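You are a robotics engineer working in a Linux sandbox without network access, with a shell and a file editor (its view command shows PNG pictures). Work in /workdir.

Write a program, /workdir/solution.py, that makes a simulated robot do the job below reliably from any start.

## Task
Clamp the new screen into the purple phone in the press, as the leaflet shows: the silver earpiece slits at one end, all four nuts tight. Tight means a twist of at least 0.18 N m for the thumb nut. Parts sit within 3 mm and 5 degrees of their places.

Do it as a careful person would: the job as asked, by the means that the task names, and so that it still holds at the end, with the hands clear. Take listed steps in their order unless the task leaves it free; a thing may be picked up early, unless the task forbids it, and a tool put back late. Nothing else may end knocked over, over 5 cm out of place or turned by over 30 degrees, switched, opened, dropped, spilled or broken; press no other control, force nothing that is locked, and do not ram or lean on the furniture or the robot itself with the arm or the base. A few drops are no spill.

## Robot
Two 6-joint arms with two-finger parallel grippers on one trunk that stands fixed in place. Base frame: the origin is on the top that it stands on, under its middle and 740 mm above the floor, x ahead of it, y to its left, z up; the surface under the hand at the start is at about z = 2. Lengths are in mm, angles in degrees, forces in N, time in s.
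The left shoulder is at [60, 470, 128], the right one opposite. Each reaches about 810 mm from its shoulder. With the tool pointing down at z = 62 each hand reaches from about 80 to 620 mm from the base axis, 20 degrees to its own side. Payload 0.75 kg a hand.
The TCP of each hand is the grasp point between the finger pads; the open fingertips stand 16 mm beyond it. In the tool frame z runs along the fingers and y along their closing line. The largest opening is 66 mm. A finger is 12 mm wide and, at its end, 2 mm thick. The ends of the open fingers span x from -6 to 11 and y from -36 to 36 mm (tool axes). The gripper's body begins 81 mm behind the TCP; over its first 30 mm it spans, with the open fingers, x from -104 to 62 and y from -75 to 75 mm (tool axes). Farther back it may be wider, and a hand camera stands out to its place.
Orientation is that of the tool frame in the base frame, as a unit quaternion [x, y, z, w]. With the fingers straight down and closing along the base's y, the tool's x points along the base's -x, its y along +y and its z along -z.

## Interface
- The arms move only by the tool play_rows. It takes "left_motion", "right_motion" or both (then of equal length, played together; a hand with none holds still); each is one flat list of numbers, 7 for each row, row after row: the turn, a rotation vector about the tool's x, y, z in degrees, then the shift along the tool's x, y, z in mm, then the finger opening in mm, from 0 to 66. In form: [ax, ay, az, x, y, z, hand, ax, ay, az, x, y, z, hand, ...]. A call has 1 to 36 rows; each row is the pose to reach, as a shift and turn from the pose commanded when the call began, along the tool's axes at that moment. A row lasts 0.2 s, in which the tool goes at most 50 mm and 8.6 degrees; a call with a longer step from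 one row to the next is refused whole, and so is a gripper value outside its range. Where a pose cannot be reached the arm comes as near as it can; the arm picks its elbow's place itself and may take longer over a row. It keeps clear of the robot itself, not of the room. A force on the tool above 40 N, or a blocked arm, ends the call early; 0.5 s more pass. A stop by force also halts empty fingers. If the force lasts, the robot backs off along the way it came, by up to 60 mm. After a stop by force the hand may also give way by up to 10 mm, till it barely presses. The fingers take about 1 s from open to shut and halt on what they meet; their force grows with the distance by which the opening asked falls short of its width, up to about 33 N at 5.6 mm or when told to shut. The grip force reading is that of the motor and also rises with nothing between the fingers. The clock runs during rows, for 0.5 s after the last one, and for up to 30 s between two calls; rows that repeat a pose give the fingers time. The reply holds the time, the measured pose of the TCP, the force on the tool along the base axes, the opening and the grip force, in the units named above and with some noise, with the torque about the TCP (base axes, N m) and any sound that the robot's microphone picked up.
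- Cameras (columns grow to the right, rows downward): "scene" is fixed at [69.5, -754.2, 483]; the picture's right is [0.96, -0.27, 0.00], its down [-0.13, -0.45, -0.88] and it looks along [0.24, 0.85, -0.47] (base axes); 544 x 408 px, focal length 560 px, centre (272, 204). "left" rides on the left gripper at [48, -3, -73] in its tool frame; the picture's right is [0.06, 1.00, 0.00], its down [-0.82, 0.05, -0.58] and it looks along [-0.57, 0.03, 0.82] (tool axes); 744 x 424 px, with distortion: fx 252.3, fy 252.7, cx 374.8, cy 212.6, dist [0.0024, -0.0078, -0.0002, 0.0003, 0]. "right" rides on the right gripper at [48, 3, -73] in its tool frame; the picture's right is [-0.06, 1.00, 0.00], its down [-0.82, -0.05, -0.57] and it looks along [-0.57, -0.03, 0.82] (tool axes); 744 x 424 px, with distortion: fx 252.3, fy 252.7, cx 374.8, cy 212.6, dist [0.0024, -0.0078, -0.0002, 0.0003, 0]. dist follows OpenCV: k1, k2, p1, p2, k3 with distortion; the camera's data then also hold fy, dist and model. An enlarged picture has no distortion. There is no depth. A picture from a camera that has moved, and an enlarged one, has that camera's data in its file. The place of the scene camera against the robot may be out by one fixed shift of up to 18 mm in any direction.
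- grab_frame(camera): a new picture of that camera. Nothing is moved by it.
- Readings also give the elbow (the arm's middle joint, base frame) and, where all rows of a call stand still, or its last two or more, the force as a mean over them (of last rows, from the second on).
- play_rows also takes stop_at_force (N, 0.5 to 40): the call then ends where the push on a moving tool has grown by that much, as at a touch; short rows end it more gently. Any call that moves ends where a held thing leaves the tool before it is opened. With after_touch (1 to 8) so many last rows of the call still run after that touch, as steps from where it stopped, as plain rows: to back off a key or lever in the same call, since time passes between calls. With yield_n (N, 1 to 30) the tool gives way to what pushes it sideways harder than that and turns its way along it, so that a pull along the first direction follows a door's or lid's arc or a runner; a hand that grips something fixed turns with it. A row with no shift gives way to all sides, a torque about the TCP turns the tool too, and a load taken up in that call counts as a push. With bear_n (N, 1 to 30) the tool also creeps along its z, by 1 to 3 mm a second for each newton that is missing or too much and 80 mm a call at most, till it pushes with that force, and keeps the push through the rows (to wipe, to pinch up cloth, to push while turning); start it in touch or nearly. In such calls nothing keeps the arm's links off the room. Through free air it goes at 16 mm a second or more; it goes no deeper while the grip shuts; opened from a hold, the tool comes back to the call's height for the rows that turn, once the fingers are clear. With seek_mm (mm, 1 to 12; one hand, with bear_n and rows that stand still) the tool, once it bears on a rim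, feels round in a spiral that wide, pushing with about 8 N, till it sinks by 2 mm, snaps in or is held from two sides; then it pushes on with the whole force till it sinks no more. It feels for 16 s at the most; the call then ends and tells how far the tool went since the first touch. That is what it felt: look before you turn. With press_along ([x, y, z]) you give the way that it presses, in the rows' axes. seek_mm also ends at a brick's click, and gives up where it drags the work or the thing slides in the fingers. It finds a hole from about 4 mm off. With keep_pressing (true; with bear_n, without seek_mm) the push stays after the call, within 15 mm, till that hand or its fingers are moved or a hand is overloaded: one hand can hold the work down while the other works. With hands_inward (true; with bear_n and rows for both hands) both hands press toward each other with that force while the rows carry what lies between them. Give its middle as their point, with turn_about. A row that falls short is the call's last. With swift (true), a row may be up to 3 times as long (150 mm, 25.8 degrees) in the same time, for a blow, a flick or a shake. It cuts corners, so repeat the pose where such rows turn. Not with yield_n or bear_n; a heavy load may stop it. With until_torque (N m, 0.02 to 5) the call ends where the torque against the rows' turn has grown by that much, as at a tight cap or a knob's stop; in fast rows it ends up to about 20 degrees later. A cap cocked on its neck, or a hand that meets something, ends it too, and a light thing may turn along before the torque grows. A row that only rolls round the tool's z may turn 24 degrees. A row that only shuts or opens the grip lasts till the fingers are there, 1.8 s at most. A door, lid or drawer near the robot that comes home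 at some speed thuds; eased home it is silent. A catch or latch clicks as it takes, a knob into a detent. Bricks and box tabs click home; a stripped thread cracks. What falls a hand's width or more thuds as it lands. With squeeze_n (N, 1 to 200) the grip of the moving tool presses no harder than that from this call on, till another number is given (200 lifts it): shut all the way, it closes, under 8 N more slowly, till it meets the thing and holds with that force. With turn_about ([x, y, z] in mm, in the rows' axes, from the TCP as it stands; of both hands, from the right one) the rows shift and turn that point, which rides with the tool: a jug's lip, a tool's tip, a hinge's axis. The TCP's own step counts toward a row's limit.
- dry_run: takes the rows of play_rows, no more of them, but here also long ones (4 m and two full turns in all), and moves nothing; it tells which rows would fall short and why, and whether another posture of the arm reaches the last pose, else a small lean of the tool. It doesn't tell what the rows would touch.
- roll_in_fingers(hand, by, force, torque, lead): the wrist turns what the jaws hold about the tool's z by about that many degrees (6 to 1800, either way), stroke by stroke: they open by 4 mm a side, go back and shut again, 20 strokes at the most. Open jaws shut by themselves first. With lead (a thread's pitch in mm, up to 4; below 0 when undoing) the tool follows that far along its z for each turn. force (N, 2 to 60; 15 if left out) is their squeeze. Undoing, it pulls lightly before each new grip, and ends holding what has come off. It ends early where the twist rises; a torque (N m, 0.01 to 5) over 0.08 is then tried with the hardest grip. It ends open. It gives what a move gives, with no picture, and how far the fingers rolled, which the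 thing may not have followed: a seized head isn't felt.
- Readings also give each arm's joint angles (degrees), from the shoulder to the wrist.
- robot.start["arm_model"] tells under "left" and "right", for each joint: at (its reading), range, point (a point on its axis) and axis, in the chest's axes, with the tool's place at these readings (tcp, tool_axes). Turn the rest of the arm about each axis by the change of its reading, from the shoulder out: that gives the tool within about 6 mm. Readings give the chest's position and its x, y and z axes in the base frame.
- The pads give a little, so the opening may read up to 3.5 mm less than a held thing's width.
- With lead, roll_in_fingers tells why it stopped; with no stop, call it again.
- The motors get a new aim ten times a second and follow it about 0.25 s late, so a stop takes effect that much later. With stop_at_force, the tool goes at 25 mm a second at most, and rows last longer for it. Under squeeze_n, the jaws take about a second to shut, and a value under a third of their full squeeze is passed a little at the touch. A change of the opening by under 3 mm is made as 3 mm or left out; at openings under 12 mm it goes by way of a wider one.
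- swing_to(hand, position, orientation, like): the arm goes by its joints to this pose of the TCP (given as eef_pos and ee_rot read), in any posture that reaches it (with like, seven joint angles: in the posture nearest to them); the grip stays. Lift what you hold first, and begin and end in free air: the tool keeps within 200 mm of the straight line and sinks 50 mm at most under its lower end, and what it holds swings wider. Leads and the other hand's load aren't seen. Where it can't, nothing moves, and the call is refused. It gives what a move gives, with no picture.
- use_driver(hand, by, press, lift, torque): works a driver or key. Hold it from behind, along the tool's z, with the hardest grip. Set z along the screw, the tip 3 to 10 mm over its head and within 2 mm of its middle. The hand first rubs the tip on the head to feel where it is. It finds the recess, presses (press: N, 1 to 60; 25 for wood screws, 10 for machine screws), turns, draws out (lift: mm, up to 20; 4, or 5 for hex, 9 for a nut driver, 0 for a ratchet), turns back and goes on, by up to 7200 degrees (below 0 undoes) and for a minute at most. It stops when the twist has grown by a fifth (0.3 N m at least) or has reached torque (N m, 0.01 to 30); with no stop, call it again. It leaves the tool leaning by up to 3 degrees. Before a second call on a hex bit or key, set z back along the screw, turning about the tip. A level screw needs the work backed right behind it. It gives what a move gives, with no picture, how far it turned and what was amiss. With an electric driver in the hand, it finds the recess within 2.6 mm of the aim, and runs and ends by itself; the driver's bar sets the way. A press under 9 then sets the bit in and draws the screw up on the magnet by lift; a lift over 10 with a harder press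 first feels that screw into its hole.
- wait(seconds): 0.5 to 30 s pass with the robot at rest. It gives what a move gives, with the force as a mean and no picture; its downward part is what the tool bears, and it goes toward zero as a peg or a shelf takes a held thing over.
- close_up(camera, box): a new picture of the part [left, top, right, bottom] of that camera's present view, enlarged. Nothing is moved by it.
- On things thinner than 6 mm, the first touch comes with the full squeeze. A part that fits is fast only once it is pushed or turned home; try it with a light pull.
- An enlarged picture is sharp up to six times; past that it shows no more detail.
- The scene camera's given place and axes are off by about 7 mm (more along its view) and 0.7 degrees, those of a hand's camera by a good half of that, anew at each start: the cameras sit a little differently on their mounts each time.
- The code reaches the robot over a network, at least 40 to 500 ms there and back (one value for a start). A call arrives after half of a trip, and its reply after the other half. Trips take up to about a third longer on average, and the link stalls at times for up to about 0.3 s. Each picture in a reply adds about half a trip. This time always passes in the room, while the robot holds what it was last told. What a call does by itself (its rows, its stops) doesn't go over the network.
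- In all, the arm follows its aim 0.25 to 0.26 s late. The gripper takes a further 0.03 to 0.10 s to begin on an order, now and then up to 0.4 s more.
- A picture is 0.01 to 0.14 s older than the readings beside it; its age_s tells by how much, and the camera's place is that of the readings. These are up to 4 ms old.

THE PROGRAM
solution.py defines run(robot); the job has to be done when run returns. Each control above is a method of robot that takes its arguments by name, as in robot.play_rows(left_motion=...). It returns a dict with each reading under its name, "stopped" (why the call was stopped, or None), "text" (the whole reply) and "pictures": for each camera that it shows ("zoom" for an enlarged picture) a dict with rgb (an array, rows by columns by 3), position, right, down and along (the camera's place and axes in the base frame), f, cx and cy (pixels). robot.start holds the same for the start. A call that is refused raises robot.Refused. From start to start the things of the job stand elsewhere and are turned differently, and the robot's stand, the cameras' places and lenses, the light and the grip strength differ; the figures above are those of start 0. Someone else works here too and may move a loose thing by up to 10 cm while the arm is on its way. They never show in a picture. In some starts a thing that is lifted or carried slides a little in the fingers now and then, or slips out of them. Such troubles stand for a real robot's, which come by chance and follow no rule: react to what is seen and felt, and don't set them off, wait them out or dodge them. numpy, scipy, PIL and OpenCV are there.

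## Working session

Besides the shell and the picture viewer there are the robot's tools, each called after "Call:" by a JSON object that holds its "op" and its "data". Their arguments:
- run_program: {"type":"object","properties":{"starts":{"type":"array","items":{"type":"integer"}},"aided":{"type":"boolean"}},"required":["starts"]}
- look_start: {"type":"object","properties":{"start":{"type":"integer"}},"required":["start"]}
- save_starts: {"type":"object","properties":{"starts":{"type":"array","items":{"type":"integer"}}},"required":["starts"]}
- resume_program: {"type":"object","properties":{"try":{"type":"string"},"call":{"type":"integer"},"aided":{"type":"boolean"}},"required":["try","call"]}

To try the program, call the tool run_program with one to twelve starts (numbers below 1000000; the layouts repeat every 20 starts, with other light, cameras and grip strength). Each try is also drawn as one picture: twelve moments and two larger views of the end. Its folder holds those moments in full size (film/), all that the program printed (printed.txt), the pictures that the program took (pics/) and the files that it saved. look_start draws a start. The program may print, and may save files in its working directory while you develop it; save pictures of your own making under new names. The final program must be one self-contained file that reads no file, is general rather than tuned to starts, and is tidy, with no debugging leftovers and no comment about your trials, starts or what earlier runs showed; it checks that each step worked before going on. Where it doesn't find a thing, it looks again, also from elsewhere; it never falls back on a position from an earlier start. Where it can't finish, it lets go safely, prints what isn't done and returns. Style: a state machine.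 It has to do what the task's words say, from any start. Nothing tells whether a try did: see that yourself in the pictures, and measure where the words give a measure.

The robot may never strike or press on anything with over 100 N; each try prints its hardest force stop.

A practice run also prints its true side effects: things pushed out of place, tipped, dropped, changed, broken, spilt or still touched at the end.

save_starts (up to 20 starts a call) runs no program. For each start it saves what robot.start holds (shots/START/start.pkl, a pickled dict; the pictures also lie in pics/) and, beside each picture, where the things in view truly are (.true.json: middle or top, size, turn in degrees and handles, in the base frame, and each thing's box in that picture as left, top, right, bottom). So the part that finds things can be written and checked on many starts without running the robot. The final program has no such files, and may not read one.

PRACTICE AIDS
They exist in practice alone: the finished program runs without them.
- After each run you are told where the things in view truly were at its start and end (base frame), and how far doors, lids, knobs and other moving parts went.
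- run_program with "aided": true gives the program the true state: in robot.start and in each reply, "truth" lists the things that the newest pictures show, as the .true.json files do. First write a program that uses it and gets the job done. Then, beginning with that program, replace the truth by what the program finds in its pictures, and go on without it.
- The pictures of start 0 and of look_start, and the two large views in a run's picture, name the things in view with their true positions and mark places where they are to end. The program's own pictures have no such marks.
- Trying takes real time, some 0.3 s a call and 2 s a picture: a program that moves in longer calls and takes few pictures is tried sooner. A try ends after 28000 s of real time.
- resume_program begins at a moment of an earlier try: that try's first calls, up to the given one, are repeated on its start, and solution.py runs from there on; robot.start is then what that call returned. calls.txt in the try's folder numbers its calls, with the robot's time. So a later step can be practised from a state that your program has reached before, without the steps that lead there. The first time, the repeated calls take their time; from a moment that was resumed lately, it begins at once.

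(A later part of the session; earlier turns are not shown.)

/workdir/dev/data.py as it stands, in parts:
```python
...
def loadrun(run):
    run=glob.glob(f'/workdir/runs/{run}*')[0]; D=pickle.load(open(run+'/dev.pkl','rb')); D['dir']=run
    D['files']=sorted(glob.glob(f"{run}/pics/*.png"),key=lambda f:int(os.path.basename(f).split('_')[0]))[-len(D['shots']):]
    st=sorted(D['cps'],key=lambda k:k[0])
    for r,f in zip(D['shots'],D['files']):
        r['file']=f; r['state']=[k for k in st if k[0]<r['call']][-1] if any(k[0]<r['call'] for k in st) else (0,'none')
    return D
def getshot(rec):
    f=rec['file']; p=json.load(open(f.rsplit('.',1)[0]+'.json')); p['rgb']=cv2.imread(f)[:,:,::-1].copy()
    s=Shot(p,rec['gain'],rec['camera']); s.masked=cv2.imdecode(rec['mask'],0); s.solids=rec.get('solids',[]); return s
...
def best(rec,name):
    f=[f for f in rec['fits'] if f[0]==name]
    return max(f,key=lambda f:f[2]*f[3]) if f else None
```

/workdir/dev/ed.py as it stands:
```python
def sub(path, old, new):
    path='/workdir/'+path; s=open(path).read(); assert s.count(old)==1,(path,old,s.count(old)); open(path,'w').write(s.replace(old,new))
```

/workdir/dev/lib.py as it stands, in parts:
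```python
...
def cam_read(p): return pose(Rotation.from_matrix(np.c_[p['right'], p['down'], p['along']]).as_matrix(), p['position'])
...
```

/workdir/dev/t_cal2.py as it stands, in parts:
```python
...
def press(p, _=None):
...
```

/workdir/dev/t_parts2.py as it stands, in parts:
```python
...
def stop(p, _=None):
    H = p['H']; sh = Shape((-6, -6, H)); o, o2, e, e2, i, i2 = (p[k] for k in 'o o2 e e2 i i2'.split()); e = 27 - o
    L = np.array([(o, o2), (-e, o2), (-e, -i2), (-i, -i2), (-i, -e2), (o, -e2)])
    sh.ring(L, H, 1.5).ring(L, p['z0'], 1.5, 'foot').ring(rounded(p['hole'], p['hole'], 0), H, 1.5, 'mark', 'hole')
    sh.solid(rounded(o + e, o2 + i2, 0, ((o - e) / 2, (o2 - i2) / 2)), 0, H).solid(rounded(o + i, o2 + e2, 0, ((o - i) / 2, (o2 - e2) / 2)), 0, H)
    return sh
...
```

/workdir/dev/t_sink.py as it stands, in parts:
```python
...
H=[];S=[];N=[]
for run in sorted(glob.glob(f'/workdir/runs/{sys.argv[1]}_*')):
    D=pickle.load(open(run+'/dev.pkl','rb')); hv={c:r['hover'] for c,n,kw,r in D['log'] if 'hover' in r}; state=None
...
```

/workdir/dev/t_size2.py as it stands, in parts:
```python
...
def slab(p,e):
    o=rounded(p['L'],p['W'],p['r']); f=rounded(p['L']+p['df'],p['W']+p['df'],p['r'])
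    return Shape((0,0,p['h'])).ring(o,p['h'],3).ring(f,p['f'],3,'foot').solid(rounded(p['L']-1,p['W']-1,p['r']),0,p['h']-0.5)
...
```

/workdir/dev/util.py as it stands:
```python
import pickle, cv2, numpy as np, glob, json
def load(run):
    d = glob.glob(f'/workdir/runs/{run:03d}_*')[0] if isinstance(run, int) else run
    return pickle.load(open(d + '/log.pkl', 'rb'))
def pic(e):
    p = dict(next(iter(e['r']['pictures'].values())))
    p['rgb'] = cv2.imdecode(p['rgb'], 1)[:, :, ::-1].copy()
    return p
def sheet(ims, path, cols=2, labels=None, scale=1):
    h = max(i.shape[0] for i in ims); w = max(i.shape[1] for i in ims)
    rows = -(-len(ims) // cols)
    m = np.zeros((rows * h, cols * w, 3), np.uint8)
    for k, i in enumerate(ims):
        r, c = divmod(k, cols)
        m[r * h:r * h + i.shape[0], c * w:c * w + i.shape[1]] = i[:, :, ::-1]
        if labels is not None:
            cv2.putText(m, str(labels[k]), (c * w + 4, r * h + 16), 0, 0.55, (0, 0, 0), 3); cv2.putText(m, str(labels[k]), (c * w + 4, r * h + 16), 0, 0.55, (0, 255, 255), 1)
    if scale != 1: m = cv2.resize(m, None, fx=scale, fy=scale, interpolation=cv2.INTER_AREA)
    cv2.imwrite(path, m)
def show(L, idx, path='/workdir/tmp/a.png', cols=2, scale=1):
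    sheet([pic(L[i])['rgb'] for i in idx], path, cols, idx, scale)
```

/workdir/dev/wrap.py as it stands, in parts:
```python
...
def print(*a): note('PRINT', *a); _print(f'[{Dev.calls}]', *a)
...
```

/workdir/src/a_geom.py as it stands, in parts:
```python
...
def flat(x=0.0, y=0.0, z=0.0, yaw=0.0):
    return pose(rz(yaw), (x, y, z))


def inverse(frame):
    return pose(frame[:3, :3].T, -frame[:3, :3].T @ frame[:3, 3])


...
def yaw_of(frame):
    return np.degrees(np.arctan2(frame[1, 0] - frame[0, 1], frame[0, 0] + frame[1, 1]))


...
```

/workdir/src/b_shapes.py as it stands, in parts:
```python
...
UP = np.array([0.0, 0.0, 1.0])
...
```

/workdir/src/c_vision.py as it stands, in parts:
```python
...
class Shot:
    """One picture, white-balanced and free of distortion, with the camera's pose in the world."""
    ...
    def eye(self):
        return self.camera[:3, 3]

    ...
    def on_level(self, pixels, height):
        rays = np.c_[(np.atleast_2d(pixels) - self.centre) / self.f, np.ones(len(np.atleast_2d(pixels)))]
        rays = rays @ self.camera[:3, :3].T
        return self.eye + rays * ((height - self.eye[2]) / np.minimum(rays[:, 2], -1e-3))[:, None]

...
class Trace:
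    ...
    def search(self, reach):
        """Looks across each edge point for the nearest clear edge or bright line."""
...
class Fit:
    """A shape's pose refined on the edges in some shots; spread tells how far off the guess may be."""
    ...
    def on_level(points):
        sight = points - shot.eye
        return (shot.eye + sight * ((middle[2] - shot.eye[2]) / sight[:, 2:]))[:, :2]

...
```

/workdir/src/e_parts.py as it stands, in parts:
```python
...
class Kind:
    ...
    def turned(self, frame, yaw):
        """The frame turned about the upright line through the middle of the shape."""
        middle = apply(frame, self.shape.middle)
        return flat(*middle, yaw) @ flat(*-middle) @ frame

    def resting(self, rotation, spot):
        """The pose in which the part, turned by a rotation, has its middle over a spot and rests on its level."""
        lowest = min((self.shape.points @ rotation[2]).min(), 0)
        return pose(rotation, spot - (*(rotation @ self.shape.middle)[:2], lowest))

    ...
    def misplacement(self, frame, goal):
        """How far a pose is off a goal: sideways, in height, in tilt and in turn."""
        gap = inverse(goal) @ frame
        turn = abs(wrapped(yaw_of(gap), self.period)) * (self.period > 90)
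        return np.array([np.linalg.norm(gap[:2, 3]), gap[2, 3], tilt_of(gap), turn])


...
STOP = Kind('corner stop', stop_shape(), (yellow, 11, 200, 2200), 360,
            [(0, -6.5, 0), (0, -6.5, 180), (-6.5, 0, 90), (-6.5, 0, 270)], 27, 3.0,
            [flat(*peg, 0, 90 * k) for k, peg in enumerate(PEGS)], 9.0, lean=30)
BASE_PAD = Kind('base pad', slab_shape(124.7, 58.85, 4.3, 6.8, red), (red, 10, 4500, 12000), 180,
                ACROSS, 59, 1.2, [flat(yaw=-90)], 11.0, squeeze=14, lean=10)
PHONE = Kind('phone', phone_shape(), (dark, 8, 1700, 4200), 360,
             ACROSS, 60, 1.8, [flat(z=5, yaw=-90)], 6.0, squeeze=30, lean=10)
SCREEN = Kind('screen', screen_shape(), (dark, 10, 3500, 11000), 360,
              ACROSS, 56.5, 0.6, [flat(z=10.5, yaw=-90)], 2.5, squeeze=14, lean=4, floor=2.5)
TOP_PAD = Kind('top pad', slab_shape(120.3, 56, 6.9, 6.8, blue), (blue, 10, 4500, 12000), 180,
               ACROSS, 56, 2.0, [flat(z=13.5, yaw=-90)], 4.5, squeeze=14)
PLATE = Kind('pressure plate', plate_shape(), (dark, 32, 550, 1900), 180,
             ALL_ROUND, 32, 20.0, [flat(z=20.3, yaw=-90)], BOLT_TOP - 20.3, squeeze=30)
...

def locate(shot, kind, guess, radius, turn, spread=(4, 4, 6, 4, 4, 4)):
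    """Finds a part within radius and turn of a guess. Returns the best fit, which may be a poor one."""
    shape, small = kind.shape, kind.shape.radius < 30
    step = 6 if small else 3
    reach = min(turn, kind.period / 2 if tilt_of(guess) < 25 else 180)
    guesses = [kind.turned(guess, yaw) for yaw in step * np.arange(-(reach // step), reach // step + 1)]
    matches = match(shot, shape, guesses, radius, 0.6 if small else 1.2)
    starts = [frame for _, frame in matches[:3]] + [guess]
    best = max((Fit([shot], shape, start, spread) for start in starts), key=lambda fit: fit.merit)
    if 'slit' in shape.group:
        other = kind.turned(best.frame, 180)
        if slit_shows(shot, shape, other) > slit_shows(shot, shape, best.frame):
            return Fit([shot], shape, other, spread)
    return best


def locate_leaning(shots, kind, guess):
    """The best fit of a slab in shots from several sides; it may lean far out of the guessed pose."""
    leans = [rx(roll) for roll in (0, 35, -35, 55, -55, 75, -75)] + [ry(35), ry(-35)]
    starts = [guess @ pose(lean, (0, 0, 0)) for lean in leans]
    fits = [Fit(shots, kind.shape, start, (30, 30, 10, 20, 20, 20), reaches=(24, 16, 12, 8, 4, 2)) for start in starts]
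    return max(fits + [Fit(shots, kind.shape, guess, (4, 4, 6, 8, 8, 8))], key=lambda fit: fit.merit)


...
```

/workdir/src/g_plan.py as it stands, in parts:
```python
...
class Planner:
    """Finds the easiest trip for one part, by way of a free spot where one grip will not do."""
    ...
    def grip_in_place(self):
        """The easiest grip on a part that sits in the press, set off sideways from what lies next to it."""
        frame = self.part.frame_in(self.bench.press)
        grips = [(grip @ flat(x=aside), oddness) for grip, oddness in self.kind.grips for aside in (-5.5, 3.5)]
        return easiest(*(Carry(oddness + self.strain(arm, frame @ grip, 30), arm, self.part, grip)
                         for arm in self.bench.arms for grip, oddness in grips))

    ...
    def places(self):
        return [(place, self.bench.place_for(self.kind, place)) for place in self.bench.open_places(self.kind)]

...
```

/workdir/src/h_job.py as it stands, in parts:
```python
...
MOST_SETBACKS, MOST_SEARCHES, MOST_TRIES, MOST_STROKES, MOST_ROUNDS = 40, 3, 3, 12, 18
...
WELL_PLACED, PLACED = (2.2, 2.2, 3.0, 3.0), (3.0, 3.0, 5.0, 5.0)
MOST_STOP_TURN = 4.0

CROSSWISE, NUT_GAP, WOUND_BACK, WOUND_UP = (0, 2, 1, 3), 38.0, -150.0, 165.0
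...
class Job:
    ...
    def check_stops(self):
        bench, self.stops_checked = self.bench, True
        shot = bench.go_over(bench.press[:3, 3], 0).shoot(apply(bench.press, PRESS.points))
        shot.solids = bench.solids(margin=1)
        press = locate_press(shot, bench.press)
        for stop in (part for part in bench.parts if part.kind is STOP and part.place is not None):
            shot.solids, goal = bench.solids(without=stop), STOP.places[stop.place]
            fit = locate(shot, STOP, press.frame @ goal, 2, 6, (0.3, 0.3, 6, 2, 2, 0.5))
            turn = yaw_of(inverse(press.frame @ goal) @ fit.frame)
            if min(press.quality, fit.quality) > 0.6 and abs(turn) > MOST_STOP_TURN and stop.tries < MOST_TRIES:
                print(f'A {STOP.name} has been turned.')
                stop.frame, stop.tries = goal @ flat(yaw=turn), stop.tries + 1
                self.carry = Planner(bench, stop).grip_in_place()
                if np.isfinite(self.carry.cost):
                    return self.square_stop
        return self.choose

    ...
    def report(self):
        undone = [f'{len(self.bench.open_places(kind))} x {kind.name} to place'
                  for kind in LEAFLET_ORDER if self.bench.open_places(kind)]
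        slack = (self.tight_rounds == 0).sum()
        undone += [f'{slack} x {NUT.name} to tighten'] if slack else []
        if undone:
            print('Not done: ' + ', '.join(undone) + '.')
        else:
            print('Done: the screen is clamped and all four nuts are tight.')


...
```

View /workdir/tmp/m110.png

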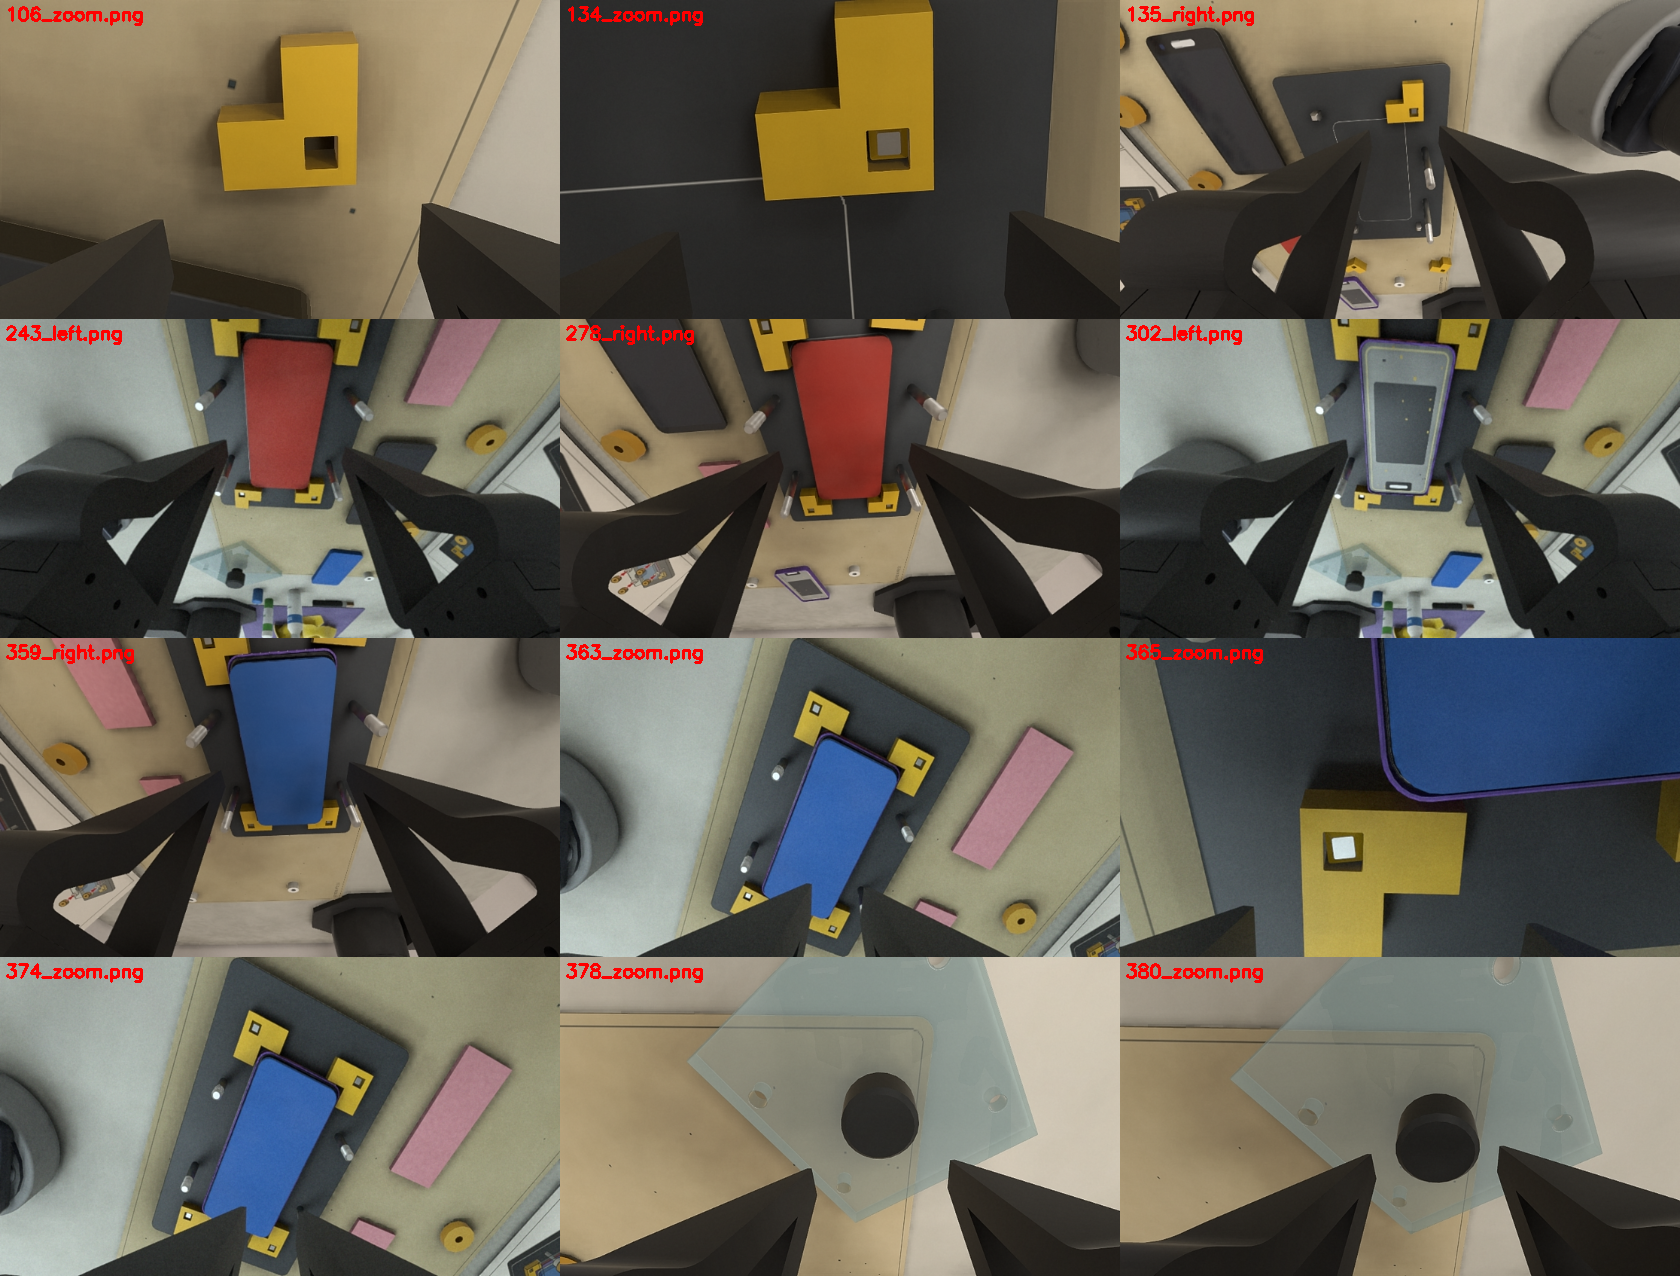

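```bash
cd /workdir; ls runs/062_start110/pics | grep png | sed -n 20,58p | tr '\n' ' '; cat dev/data.py | head -60; cat dev/vv.py | head -40; cat dev/lib.py | head; cat runs/062_start110/pics/106_zoom.json
```

```text
050_zoom.png 053_zoom.png 055_zoom.png 056_right.png 061_left.png 062_zoom.png 063_zoom.png 064_zoom.png 066_zoom.png 067_zoom.png 068_zoom.png 069_zoom.png 070_zoom.png 071_zoom.png 074_left.png 075_zoom.png 076_zoom.png 077_zoom.png 078_zoom.png 079_zoom.png 080_zoom.png 081_zoom.png 084_left.png 085_zoom.png 086_zoom.png 087_zoom.png 091_right.png 092_zoom.png 093_zoom.png 094_zoom.png 095_zoom.png 097_right.png 099_zoom.png 1000_zoom.png 1008_zoom.png 100_zoom.png 102_right.png 103_zoom.png 106_zoom.png from lib import *
import io
def loadrun(run):
    run=glob.glob(f'/workdir/runs/{run}*')[0]; D=pickle.load(open(run+'/dev.pkl','rb')); D['dir']=run
    D['files']=sorted(glob.glob(f"{run}/pics/*.png"),key=lambda f:int(os.path.basename(f).split('_')[0]))[-len(D['shots']):]
    st=sorted(D['cps'],key=lambda k:k[0])
    for r,f in zip(D['shots'],D['files']):
        r['file']=f; r['state']=[k for k in st if k[0]<r['call']][-1] if any(k[0]<r['call'] for k in st) else (0,'none')
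    return D
def getshot(rec):
    f=rec['file']; p=json.load(open(f.rsplit('.',1)[0]+'.json')); p['rgb']=cv2.imread(f)[:,:,::-1].copy()
    s=Shot(p,rec['gain'],rec['camera']); s.masked=cv2.imdecode(rec['mask'],0); s.solids=rec.get('solids',[]); return s
KINDS={k.name:k for k in LEAFLET_ORDER}
class Up(pickle.Unpickler):
    def persistent_load(s,p): return None if p=='robot' else globals()[p[6:]] if p.startswith('class:') else KINDS[p[5:]]
def job_at(D,key): return Up(io.BytesIO(D['cps'][key])).load()
def best(rec,name):
    f=[f for f in rec['fits'] if f[0]==name]
    return max(f,key=lambda f:f[2]*f[3]) if f else None
"""vv.py RUN:call ... : sheet with best fits drawn"""
from data import *
SH={k.name:k.shape for k in LEAFLET_ORDER}; SH['press']=PRESS
ims=[];lab=[];C={}
for a in sys.argv[1:]:
    if ':' not in a: continue
    run,c=a.split(':'); D=C.setdefault(run,None) or loadrun(run); C[run]=D
    rec=next(r for r in D['shots'] if r['call']==int(c)); s=getshot(rec); B={n:best(rec,n) for n in {f[0] for f in rec['fits']} if n in SH}
    ims.append(np.clip(s.image,0,255).astype(np.uint8) if 'raw' in sys.argv else drawn(s,[(SH[n],b[1]) for n,b in B.items()])); lab.append(a[-9:]+' '+' '.join(f'{n} {b[2]:.2f}' for n,b in B.items()))
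sheet(ims,'/workdir/tmp/a.png',min(2,len(ims)),lab)
import sys, glob, pickle, json, os
for f in sorted(glob.glob('/workdir/src/[a-z]_*.py')): exec(compile(open(f).read(), f, 'exec'))
from util import load, pic, sheet, show
np.set_printoptions(precision=2, suppress=True, linewidth=200)
def cam_read(p): return pose(Rotation.from_matrix(np.c_[p['right'], p['down'], p['along']]).as_matrix(), p['position'])
def drawn(shot, items, scale=1):
    im = np.clip(shot.image, 0, 255).astype(np.uint8).copy()
    im[shot.masked > 0] = (im[shot.masked > 0] * 0.7 + np.array([0, 0, 60])).astype(np.uint8)
    if scale != 1: im = cv2.resize(im, None, fx=scale, fy=scale, interpolation=cv2.INTER_CUBIC)
    for shape, frame in items:
{"position": [158.1, -95.6, 139.3], "right": [-0.9728, -0.2314, 0.0118], "down": [-0.1764, 0.7725, 0.61], "along": [-0.1503, 0.5913, -0.7923], "f": 847.3, "cx": 378.1, "cy": 423.5, "age_s": 0.03}
```

```bash
cd /workdir; python3 - <<'E'
import cv2, numpy as np, glob
P='runs/062_start110/pics/'
fs=sorted(glob.glob(P+'*.png'))
i=fs.index(P+'106_zoom.png'); sel=fs[i-34:i+2]
ims=[]
for f in sel:
    im=cv2.imread(f); im=cv2.resize(im,(280,160)); cv2.putText(im,f.split('/')[-1],(5,14),0,0.5,(0,0,255),1); ims.append(im)
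cv2.imwrite('tmp/m110.png',np.vstack([np.hstack(ims[k:k+6]) for k in range(0,36,6)]))
E
```

```text
(no output)
```

View /workdir/tmp/m110.png

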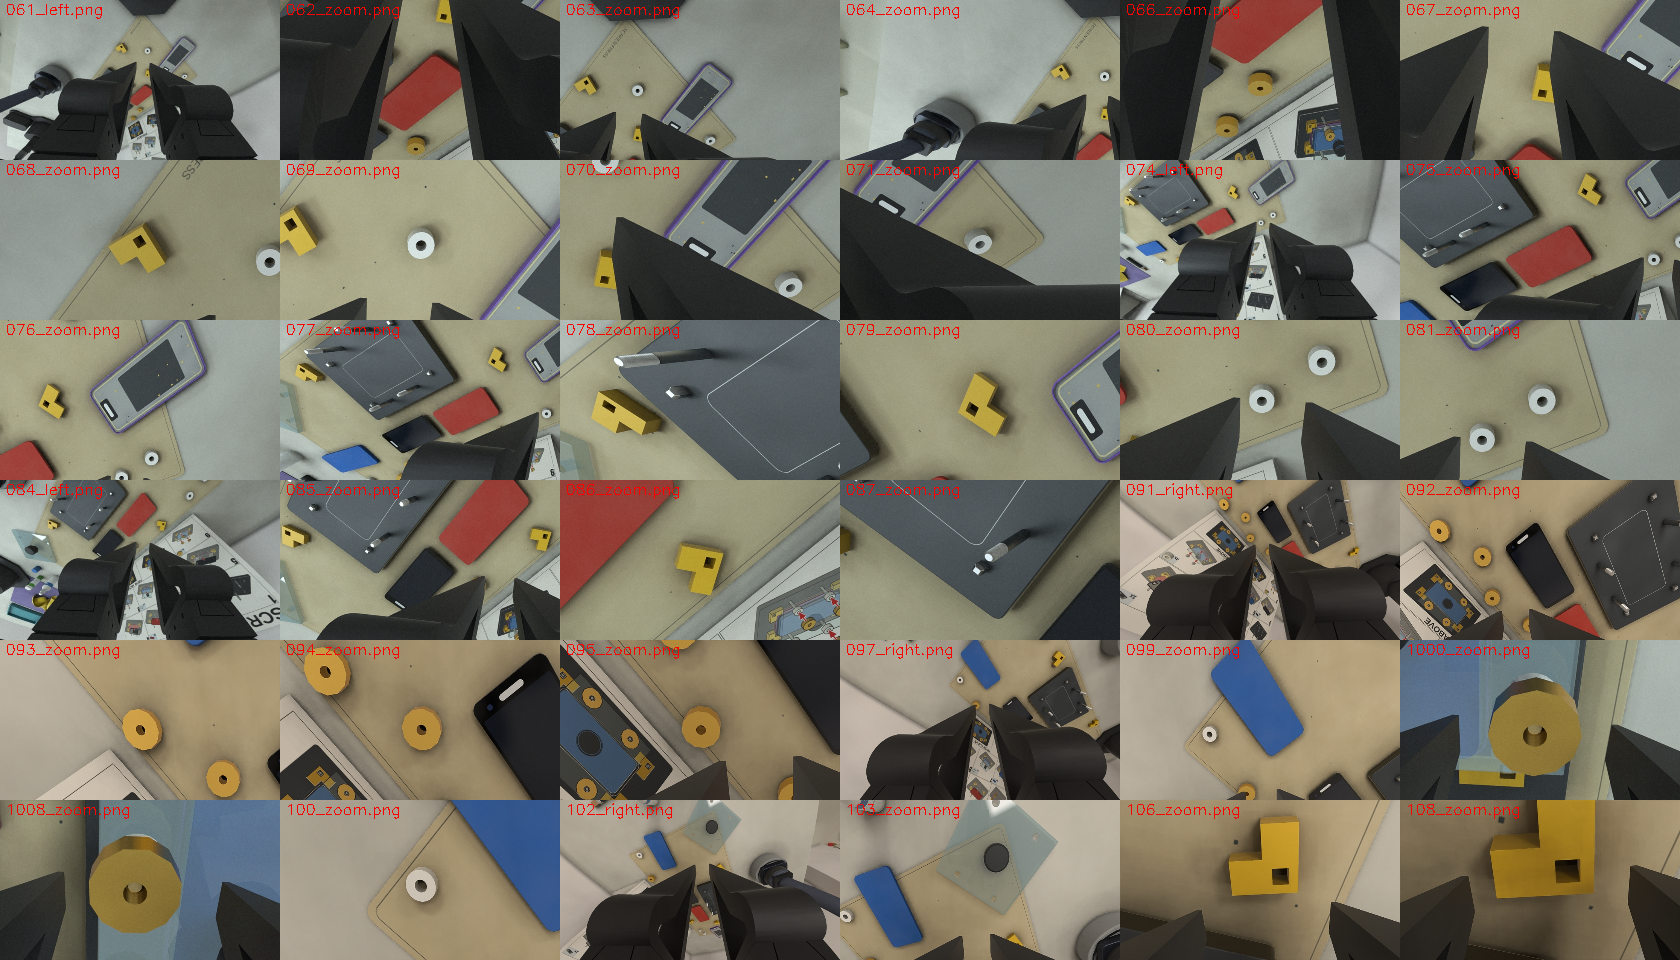

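```bash
cd /workdir/dev; cat > t_twin.py <<'E'
from data import *
P='/workdir/runs/062_start110/pics/'
def shot(n):
    p=json.load(open(P+n+'.json')); p['rgb']=cv2.imread(P+n+'.png')[:,:,::-1].copy(); return Shot(p,np.ones(3),cam_read(p))
for n,px,z in (('078_zoom',(120,220),2),('106_zoom',(395,160),2),('108_zoom',(400,150),2),('134_zoom',(390,150),18)):
    s=shot(n); spot=s.on_level(np.array(px,float),z+11)[0]-11*UP
    f=locate(s,STOP,STOP.resting(np.eye(3),spot),14,180)
    print(n,'best',round(f.quality,2),f.count,round(yaw_of(f.frame)),[(y,round(g.quality,2),g.count) for y in (90,180,270) for g in [Fit([s],STOP.shape,f.frame@flat(yaw=y),(4,4,6,4,4,4))]])
E
python3 t_twin.py; cd ..; python3 - <<'E'
import glob,re,collections,numpy as np
D=collections.defaultdict(list)
for f in sorted(glob.glob('runs/0[345]*/notes.txt')):
    st=None
    for l in open(f):
        m=re.search(r'STATE (\w+)',l)
        if m: st=m.group(1)
        m=re.search(r'locate (.*?) q([\d.]+) n(\d+)',l)
        if m and st in('approach','inspect'): D[m.group(1),st].append(float(m.group(2)))
for k,v in sorted(D.items()):
    v=np.array(v); print(k,len(v),np.histogram(v,[0,.4,.5,.6,.7,.8,.9,1.01])[0])
E
```

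```text
078_zoom best 0.96 95 110 [(90, 0.6, 61), (180, 0.23, 23), (270, 0.57, 59)]
106_zoom best 1.0 94 106 [(90, 0.59, 56), (180, 0.18, 17), (270, 0.6, 56)]
108_zoom best 1.0 79 106 [(90, 0.58, 55), (180, 0.17, 16), (270, 0.51, 40)]
134_zoom best 1.0 90 88 [(90, 0.66, 63), (180, 0.25, 24), (270, 0.58, 52)]
('base pad', 'approach') 294 [ 17  24   2   0   1   3 247]
('base pad', 'inspect') 103 [ 2  0  0  2  2  0 97]
('corner stop', 'approach') 628 [ 11   1   0   0   0   4 612]
('corner stop', 'inspect') 290 [  2   0   0   0   0   0 288]
('phone', 'approach') 176 [  4   0   0   0   0  20 152]
('phone', 'inspect') 62 [ 0  0  0  0  0 23 39]
('pressure plate', 'approach') 113 [ 1  0  0  0  0 37 75]
('pressure plate', 'inspect') 54 [ 0  0  0  0  0 17 37]
('screen', 'approach') 183 [  0   0   0   2   5  30 146]
('screen', 'inspect') 70 [ 2  0  0  3 25 24 16]
('spacer', 'approach') 438 [  2   0   0   0   0   0 436]
('spacer', 'inspect') 215 [  0   0   0   0   0  24 191]
('thumb nut', 'approach') 515 [  4   0   0   3   0   7 501]
('thumb nut', 'inspect') 221 [  3   0   0   0   0   0 218]
('top pad', 'approach') 202 [  7  27   0   0   0   0 168]
('top pad', 'inspect') 72 [ 2  0  0  0  0  5 65]
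```

```bash
cd /workdir/dev; python3 - <<'E'
from ed import sub
sub('src/e_parts.py','''def locate(shot, kind, guess, radius, turn, spread=(4, 4, 6, 4, 4, 4)):
    """Finds a part within radius and turn of a guess. Returns the best fit, which may be a poor one."""
''','''def locate_within(shot, kind, guess, radius, turn, spread):
    """The best fit of a part within radius and turn of a guess, which may be a poor one."""
''')
sub('src/e_parts.py','''def locate_leaning(shots, kind, guess):''','''def locate(shot, kind, guess, radius, turn, spread=(4, 4, 6, 4, 4, 4)):
    """Finds a part round a guess.

    A fit that is only fair may have caught one leg of a stop, or the long sides of a slab. So, where
    the part is free to turn, a clearly better fit that overlaps it takes its place.
    """
    fit = locate_within(shot, kind, guess, radius, turn, spread)
    if turn and 0.5 < fit.quality < 0.8:
        other = locate_within(shot, kind, fit.frame, 8 + 0.5 * kind.shape.radius, 180, spread)
        if other.quality > fit.quality + 0.15 and other.count > fit.count:
            return other
    return fit


def locate_leaning(shots, kind, guess):''')
sub('src/h_job.py','''            turn = yaw_of(inverse(press.frame @ goal) @ fit.frame)
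            if min(press.quality, fit.quality) > 0.6 and abs(turn) > MOST_STOP_TURN and stop.tries < MOST_TRIES:
                print(f'A {STOP.name} has been turned.')
                stop.frame, stop.tries = goal @ flat(yaw=turn), stop.tries + 1
                self.carry = Planner(bench, stop).grip_in_place()
''','''            if min(press.quality, fit.quality) < 0.6:
                continue
            turn = yaw_of(inverse(press.frame @ goal) @ fit.frame)
            stop.frame = goal @ flat(yaw=turn)
            if MOST_STOP_TURN < abs(turn) < STOP_PLAY and stop.tries < MOST_TRIES:
                print(f'A {STOP.name} has been turned.')
                self.carry, stop.tries = Planner(bench, stop).grip_in_place(), stop.tries + 1
''')
sub('src/h_job.py','''MOST_STOP_TURN = 4.0
''','''# A stop's turn from which it is set straight, and beyond which its square peg would not let it.
MOST_STOP_TURN, STOP_PLAY = 4.0, 25.0
''')
sub('src/h_job.py','''        slack = (self.tight_rounds == 0).sum()
''','''        askew = sum(STOP.misplacement(part.frame, STOP.places[part.place])[3] > PLACED[3]
                    for part in self.bench.parts if part.kind is STOP and part.place is not None)
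        undone += [f'{askew} x {STOP.name} to set straight'] if askew else []
        slack = (self.tight_rounds == 0).sum()
''')
E
cat wrap.py | grep -n -E 'locate|Fit' | cut -c1-220
cat > t_twin2.py <<'E'
from data import *
import time,collections
rng=np.random.default_rng(0); res=collections.defaultdict(collections.Counter); T=collections.defaultdict(list)
for run in sys.argv[1:]:
    D=loadrun(run)
    for rec in D['shots']:
        if rec['state'][1] not in ('approach','inspect','survey','check_stops'): continue
        for kind in (STOP,BASE_PAD,PHONE,SCREEN,TOP_PAD,PLATE):
            b=best(rec,kind.name)
            if not b or b[2]<0.75: continue
            s=getshot(rec); true=b[1]
            wrongs=[true@flat(yaw=y) for y in (90,-90)] if kind in (STOP,PLATE) else [true@flat(x=x) for x in (24,-30)]
            for w in wrongs:
                r,t=(6,6) if rec['state'][1]=='inspect' else (14,12)
                old=locate_within(s,kind,w,r,t,(4,4,6,4,4,4)); t0=time.time(); new=locate(s,kind,w,r,t); T[kind.name].append(time.time()-t0)
                lab=lambda f:'rejected' if f.quality<=0.5 else 'right' if (np.abs(kind.misplacement(f.frame,true))<(2.5,6,6,4)).all() else 'WRONG'
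                res[kind.name,rec['state'][1]][lab(old)+'>'+lab(new)]+=1
                if lab(new)=='WRONG': print(run,rec['call'],kind.name,rec['state'][1],round(old.quality,2),old.count,round(new.quality,2),new.count,'true',round(b[2],2),b[3],kind.misplacement(new.frame,true))
for k,v in sorted(res.items()): print(k,dict(v))
print({k:round(max(v),2) for k,v in T.items()})
E
(python3 t_twin2.py 053_start97 053_start98 053_start99 > ../tmp/tw1.txt 2>&1 &  python3 t_twin2.py 053_start100 053_start101 053_start102 > ../tmp/tw2.txt 2>&1; wait); cut -c1-200 ../tmp/tw1.txt | tail -45; echo; cut -c1-200 ../tmp/tw2.txt | tail -45
```

```text
48:_locate = locate
49:def locate(shot, kind, guess, *a, **k):
50:    fit = _locate(shot, kind, guess, *a, **k); note('  locate', kind.name, f'q{fit.quality:.2f} n{fit.count}', fit.frame[:3, 3], 'gap', gap_between(fit.frame, guess), f'tilt {tilt_of(fit.frame):.1f}'); return fit
51:_lp = locate_press
52:def locate_press(shot, guess):
58:patch(Arm, 'shoot', _shot); patch(Fit, '__init__', _fit); patch(Arm, 'follow', _follow, lambda arm, *a, **k: arm.q.copy())
053_start97 63 top pad survey 0.86 65 0.86 65 true 1.0 77 [5.19 4.86 4.22 0.18]
053_start97 64 screen survey 0.77 94 0.77 94 true 0.98 124 [6.46 1.5  2.15 0.01]
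053_start97 261 screen approach 0.88 78 0.88 78 true 0.93 113 [ 12.05   0.01   0.28 179.99]
053_start97 263 screen approach 0.92 82 0.92 82 true 0.97 117 [ 11.91  -0.     0.3  180.  ]
053_start98 199 phone approach 0.85 132 0.85 132 true 0.96 207 [ 13.87  -0.05   0.41 179.96]
053_start98 201 phone approach 0.85 132 0.85 132 true 0.97 209 [ 13.88   0.03   0.57 179.98]
053_start98 226 screen approach 0.88 78 0.88 78 true 0.93 114 [ 11.99  -0.01   0.21 179.99]
053_start98 228 screen approach 0.92 80 0.92 80 true 0.97 114 [ 12.05   0.     0.14 180.  ]
053_start99 49 screen survey 0.95 58 0.95 58 true 0.84 56 [10.86  0.75  1.07  0.21]
053_start99 64 screen survey 0.96 52 0.96 52 true 0.81 50 [12.85 -0.27  0.72  0.04]
053_start99 353 screen inspect 0.78 69 0.78 69 true 0.86 121 [16.64  0.19  1.44  0.01]
053_start99 353 screen inspect 0.61 53 0.61 53 true 0.86 121 [ 23.01   1.58   3.77 179.54]
('base pad', 'approach') {'WRONG>right': 24}
('base pad', 'inspect') {'WRONG>right': 6}
('base pad', 'survey') {'WRONG>right': 7, 'rejected>rejected': 1}
('corner stop', 'approach') {'WRONG>right': 54}
('corner stop', 'inspect') {'WRONG>right': 26}
('corner stop', 'survey') {'WRONG>right': 24}
('phone', 'approach') {'WRONG>right': 10, 'WRONG>WRONG': 2}
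('phone', 'inspect') {'WRONG>right': 6}
('phone', 'survey') {'WRONG>right': 4, 'rejected>rejected': 4}
('pressure plate', 'approach') {'WRONG>right': 2, 'rejected>rejected': 10}
('pressure plate', 'inspect') {'WRONG>right': 4, 'rejected>rejected': 2}
('pressure plate', 'survey') {'WRONG>right': 6}
('screen', 'approach') {'WRONG>right': 8, 'WRONG>WRONG': 4}
('screen', 'inspect') {'WRONG>right': 4, 'WRONG>WRONG': 2}
('screen', 'survey') {'WRONG>right': 5, 'rejected>rejected': 4, 'WRONG>WRONG': 3}
('top pad', 'approach') {'WRONG>right': 12}
('top pad', 'inspect') {'WRONG>right': 6}
('top pad', 'survey') {'WRONG>WRONG': 1, 'WRONG>right': 6, 'right>right': 1}
{'corner stop': 0.45, 'base pad': 0.59, 'phone': 1.85, 'screen': 1.08, 'top pad': 0.6, 'pressure plate': 1.01}

053_start100 60 screen survey 0.95 55 0.95 55 true 0.86 56 [10.63  1.    1.18  0.04]
053_start100 188 base pad approach 0.86 69 0.86 69 true 1.0 92 [9.32 0.   0.13 0.01]
053_start100 230 phone approach 0.82 124 0.82 124 true 0.97 205 [ 13.88  -0.03   0.21 179.99]
053_start100 232 phone approach 0.83 126 0.83 126 true 0.96 202 [ 13.89  -0.01   0.43 179.98]
053_start100 261 screen approach 0.92 78 0.92 78 true 1.0 88 [4.9  0.02 0.6  0.  ]
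053_start100 281 screen inspect 0.78 68 0.78 68 true 0.85 109 [14.88  0.17  1.17  0.02]
053_start101 62 screen survey 0.91 63 0.91 63 true 0.99 74 [5.57 0.68 0.27 0.01]
053_start101 62 screen survey 0.57 51 0.86 66 true 0.99 74 [5.82 3.21 3.74 0.1 ]
053_start101 196 phone approach 0.81 127 0.81 127 true 0.97 209 [ 13.88  -0.02   0.29 179.98]
053_start101 217 screen approach 0.85 77 0.85 77 true 1.0 110 [5.26 0.13 0.7  0.01]
053_start101 240 screen inspect 0.71 64 0.71 64 true 0.8 112 [19.35  0.08  0.39  0.  ]
053_start102 49 corner stop survey 0.8 41 0.8 41 true 1.0 57 [12.99 -0.01  0.06 89.98]
053_start102 64 screen survey 0.88 69 0.88 69 true 0.77 78 [11.73  0.33  0.25  0.05]
053_start102 277 screen inspect 0.69 63 0.69 63 true 0.77 108 [23.92  0.18  2.24  0.02]
053_start102 277 screen inspect 0.72 62 0.72 62 true 0.77 108 [ 24.07   1.31   1.67 179.99]
('base pad', 'approach') {'WRONG>right': 15, 'WRONG>WRONG': 1}
('base pad', 'inspect') {'WRONG>right': 6}
('base pad', 'survey') {'WRONG>right': 9, 'rejected>rejected': 1}
('corner stop', 'approach') {'WRONG>right': 48}
('corner stop', 'inspect') {'WRONG>right': 24}
('corner stop', 'survey') {'WRONG>right': 27, 'WRONG>WRONG': 1}
('phone', 'approach') {'WRONG>right': 9, 'WRONG>WRONG': 3}
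('phone', 'inspect') {'WRONG>right': 6}
('phone', 'survey') {'WRONG>right': 3, 'rejected>rejected': 3}
('pressure plate', 'approach') {'WRONG>right': 4, 'rejected>rejected': 8}
('pressure plate', 'inspect') {'rejected>rejected': 6}
('pressure plate', 'survey') {'WRONG>right': 4, 'rejected>rejected': 4}
('screen', 'approach') {'WRONG>right': 10, 'WRONG>WRONG': 2}
('screen', 'inspect') {'WRONG>WRONG': 4, 'WRONG>right': 2}
('screen', 'survey') {'WRONG>WRONG': 4, 'WRONG>right': 8}
('top pad', 'approach') {'WRONG>right': 12}
('top pad', 'inspect') {'WRONG>right': 6}
('top pad', 'survey') {'WRONG>right': 6}
{'base pad': 0.59, 'phone': 1.84, 'corner stop': 0.46, 'screen': 1.05, 'pressure plate': 0.99, 'top pad': 0.53}
```

```bash
cd /workdir/dev; python3 - <<'E'
from ed import sub
sub('src/e_parts.py','''    A fit that is only fair may have caught one leg of a stop, or the long sides of a slab. So, where
    the part is free to turn, a clearly better fit that overlaps it takes its place.
''','''    A fit may have caught just one leg of a stop, or the long sides of a slab. So, where the part is
    free to turn, a clearly better fit that overlaps the first takes its place.
''')
sub('src/e_parts.py','''    if turn and 0.5 < fit.quality < 0.8:
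''','''    if turn and kind.period > 90 and fit.quality > 0.5:
''')
sub('src/e_parts.py','''        if other.quality > fit.quality + 0.15 and other.count > fit.count:
''','''        if other.merit > 1.3 * fit.merit and other.quality > fit.quality:
''')
E
cat > t_twin3.py <<'E'
from data import *
import collections
res=collections.Counter()
for run in sys.argv[1:]:
    try: D=loadrun(run)
    except Exception as e: continue
    for rec in D['shots']:
        if rec['state'][1] not in ('approach','inspect','survey','check_stops','seek'): continue
        for kind in (STOP,BASE_PAD,PHONE,SCREEN,TOP_PAD,PLATE):
            b=best(rec,kind.name)
            if not b or b[2]<=0.5: continue
            s=getshot(rec); true=b[1]
            old=locate_within(s,kind,true,6,6,(4,4,6,4,4,4)); new=locate(s,kind,true,6,6); ch=(np.abs(kind.misplacement(new.frame,old.frame))>0.01).any()
            res[kind.name,ch]+=1
            if ch: print(run,rec['call'],kind.name,rec['state'][1],round(old.quality,2),old.count,'->',round(new.quality,2),new.count,kind.misplacement(new.frame,old.frame),flush=True)
print(dict(res))
E
(python3 t_twin2.py 053_start97 053_start98 053_start100 053_start101 053_start102 > ../tmp/tw1.txt 2>&1 &  python3 t_twin3.py $(cd ../runs; ls -d 053_*) > ../tmp/tw2.txt 2>&1; wait); cut -c1-200 ../tmp/tw1.txt | tail -40; echo; cut -c1-300 ../tmp/tw2.txt | tail -45
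```

```text
053_start97 64 screen survey 0.77 94 0.77 94 true 0.98 124 [6.46 1.5  2.15 0.01]
053_start100 60 screen survey 0.95 55 0.95 55 true 0.86 56 [10.63  1.    1.18  0.04]
053_start100 261 screen approach 0.92 78 0.92 78 true 1.0 88 [4.9  0.02 0.6  0.  ]
053_start101 62 screen survey 0.91 63 0.91 63 true 0.99 74 [5.57 0.68 0.27 0.01]
053_start101 62 screen survey 0.57 51 0.86 66 true 0.99 74 [5.82 3.21 3.74 0.1 ]
('base pad', 'approach') {'WRONG>right': 24}
('base pad', 'inspect') {'WRONG>right': 10}
('base pad', 'survey') {'WRONG>right': 13, 'rejected>rejected': 1}
('corner stop', 'approach') {'WRONG>right': 82}
('corner stop', 'inspect') {'WRONG>right': 40}
('corner stop', 'survey') {'WRONG>right': 44}
('phone', 'approach') {'WRONG>right': 20}
('phone', 'inspect') {'WRONG>right': 10}
('phone', 'survey') {'WRONG>right': 5, 'rejected>rejected': 5}
('pressure plate', 'approach') {'WRONG>right': 6, 'rejected>rejected': 14}
('pressure plate', 'inspect') {'WRONG>right': 2, 'rejected>rejected': 8}
('pressure plate', 'survey') {'WRONG>right': 8, 'rejected>rejected': 4}
('screen', 'approach') {'WRONG>right': 19, 'WRONG>WRONG': 1}
('screen', 'inspect') {'WRONG>right': 10}
('screen', 'survey') {'WRONG>right': 11, 'rejected>rejected': 3, 'WRONG>WRONG': 4}
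('top pad', 'approach') {'WRONG>right': 20}
('top pad', 'inspect') {'WRONG>right': 10}
('top pad', 'survey') {'WRONG>right': 11, 'right>right': 1}
{'corner stop': 0.49, 'base pad': 0.58, 'phone': 1.92, 'screen': 1.15, 'top pad': 0.58, 'pressure plate': 1.03}

{('base pad', np.False_): 68, ('phone', np.False_): 51, ('corner stop', np.False_): 205, ('screen', np.False_): 60, ('pressure plate', np.False_): 50, ('top pad', np.False_): 53}
```

```bash
cd /workdir/dev; (timeout 550 python3 t_twin3.py $(cd ../runs; ls -d 045_* 04[6-9]_* 05[0-2]_*) > ../tmp/tw1.txt 2>&1 &  timeout 550 python3 t_twin3.py $(cd ../runs; ls -d 042_* 04[34]_* 05[4-9]_*) > ../tmp/tw2.txt 2>&1; wait); cut -c1-300 ../tmp/tw1.txt | tail -20; echo; cut -c1-300 ../tmp/tw2.txt | tail -20
```

```text
{('base pad', np.False_): 128, ('corner stop', np.False_): 203, ('phone', np.False_): 50, ('screen', np.False_): 68, ('top pad', np.False_): 55, ('pressure plate', np.False_): 51}
```

```bash
cd /workdir; cat > dev/ends.py <<'E'
import cv2, numpy as np, glob, sys
ims=[]
for d in sorted(glob.glob(f'/workdir/runs/{sys.argv[1]}_*')):
    im=cv2.imread(sorted(glob.glob(d+'/film/*.png'))[-1]); b,g,r=[im[...,k].astype(int) for k in range(3)]
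    m=((b>1.25*r)&(b>70)&(g>1.1*r)).astype(np.uint8); m=cv2.morphologyEx(m,cv2.MORPH_CLOSE,np.ones((9,9),np.uint8)); H,W=m.shape; m[:H//4]=0; m[:,int(W*.75):]=0
    n,_,st,c=cv2.connectedComponentsWithStats(m); x,y=c[1+np.argmax(st[1:,4])].astype(int); h=W//9
    crop=cv2.resize(im[max(y-int(h*.85),0):y+int(h*.85),max(x-h,0):x+h],(420,357),interpolation=cv2.INTER_CUBIC); cv2.putText(crop,d.split('_')[-1],(5,20),0,0.7,(0,0,255),2); ims.append(crop)
while len(ims)%4: ims.append(0*ims[0])
cv2.imwrite('/workdir/tmp/ends.png',np.vstack([np.hstack(ims[k:k+4]) for k in range(0,len(ims),4)]))
E
python3 dev/ends.py 062
```

```text
(no output)
```

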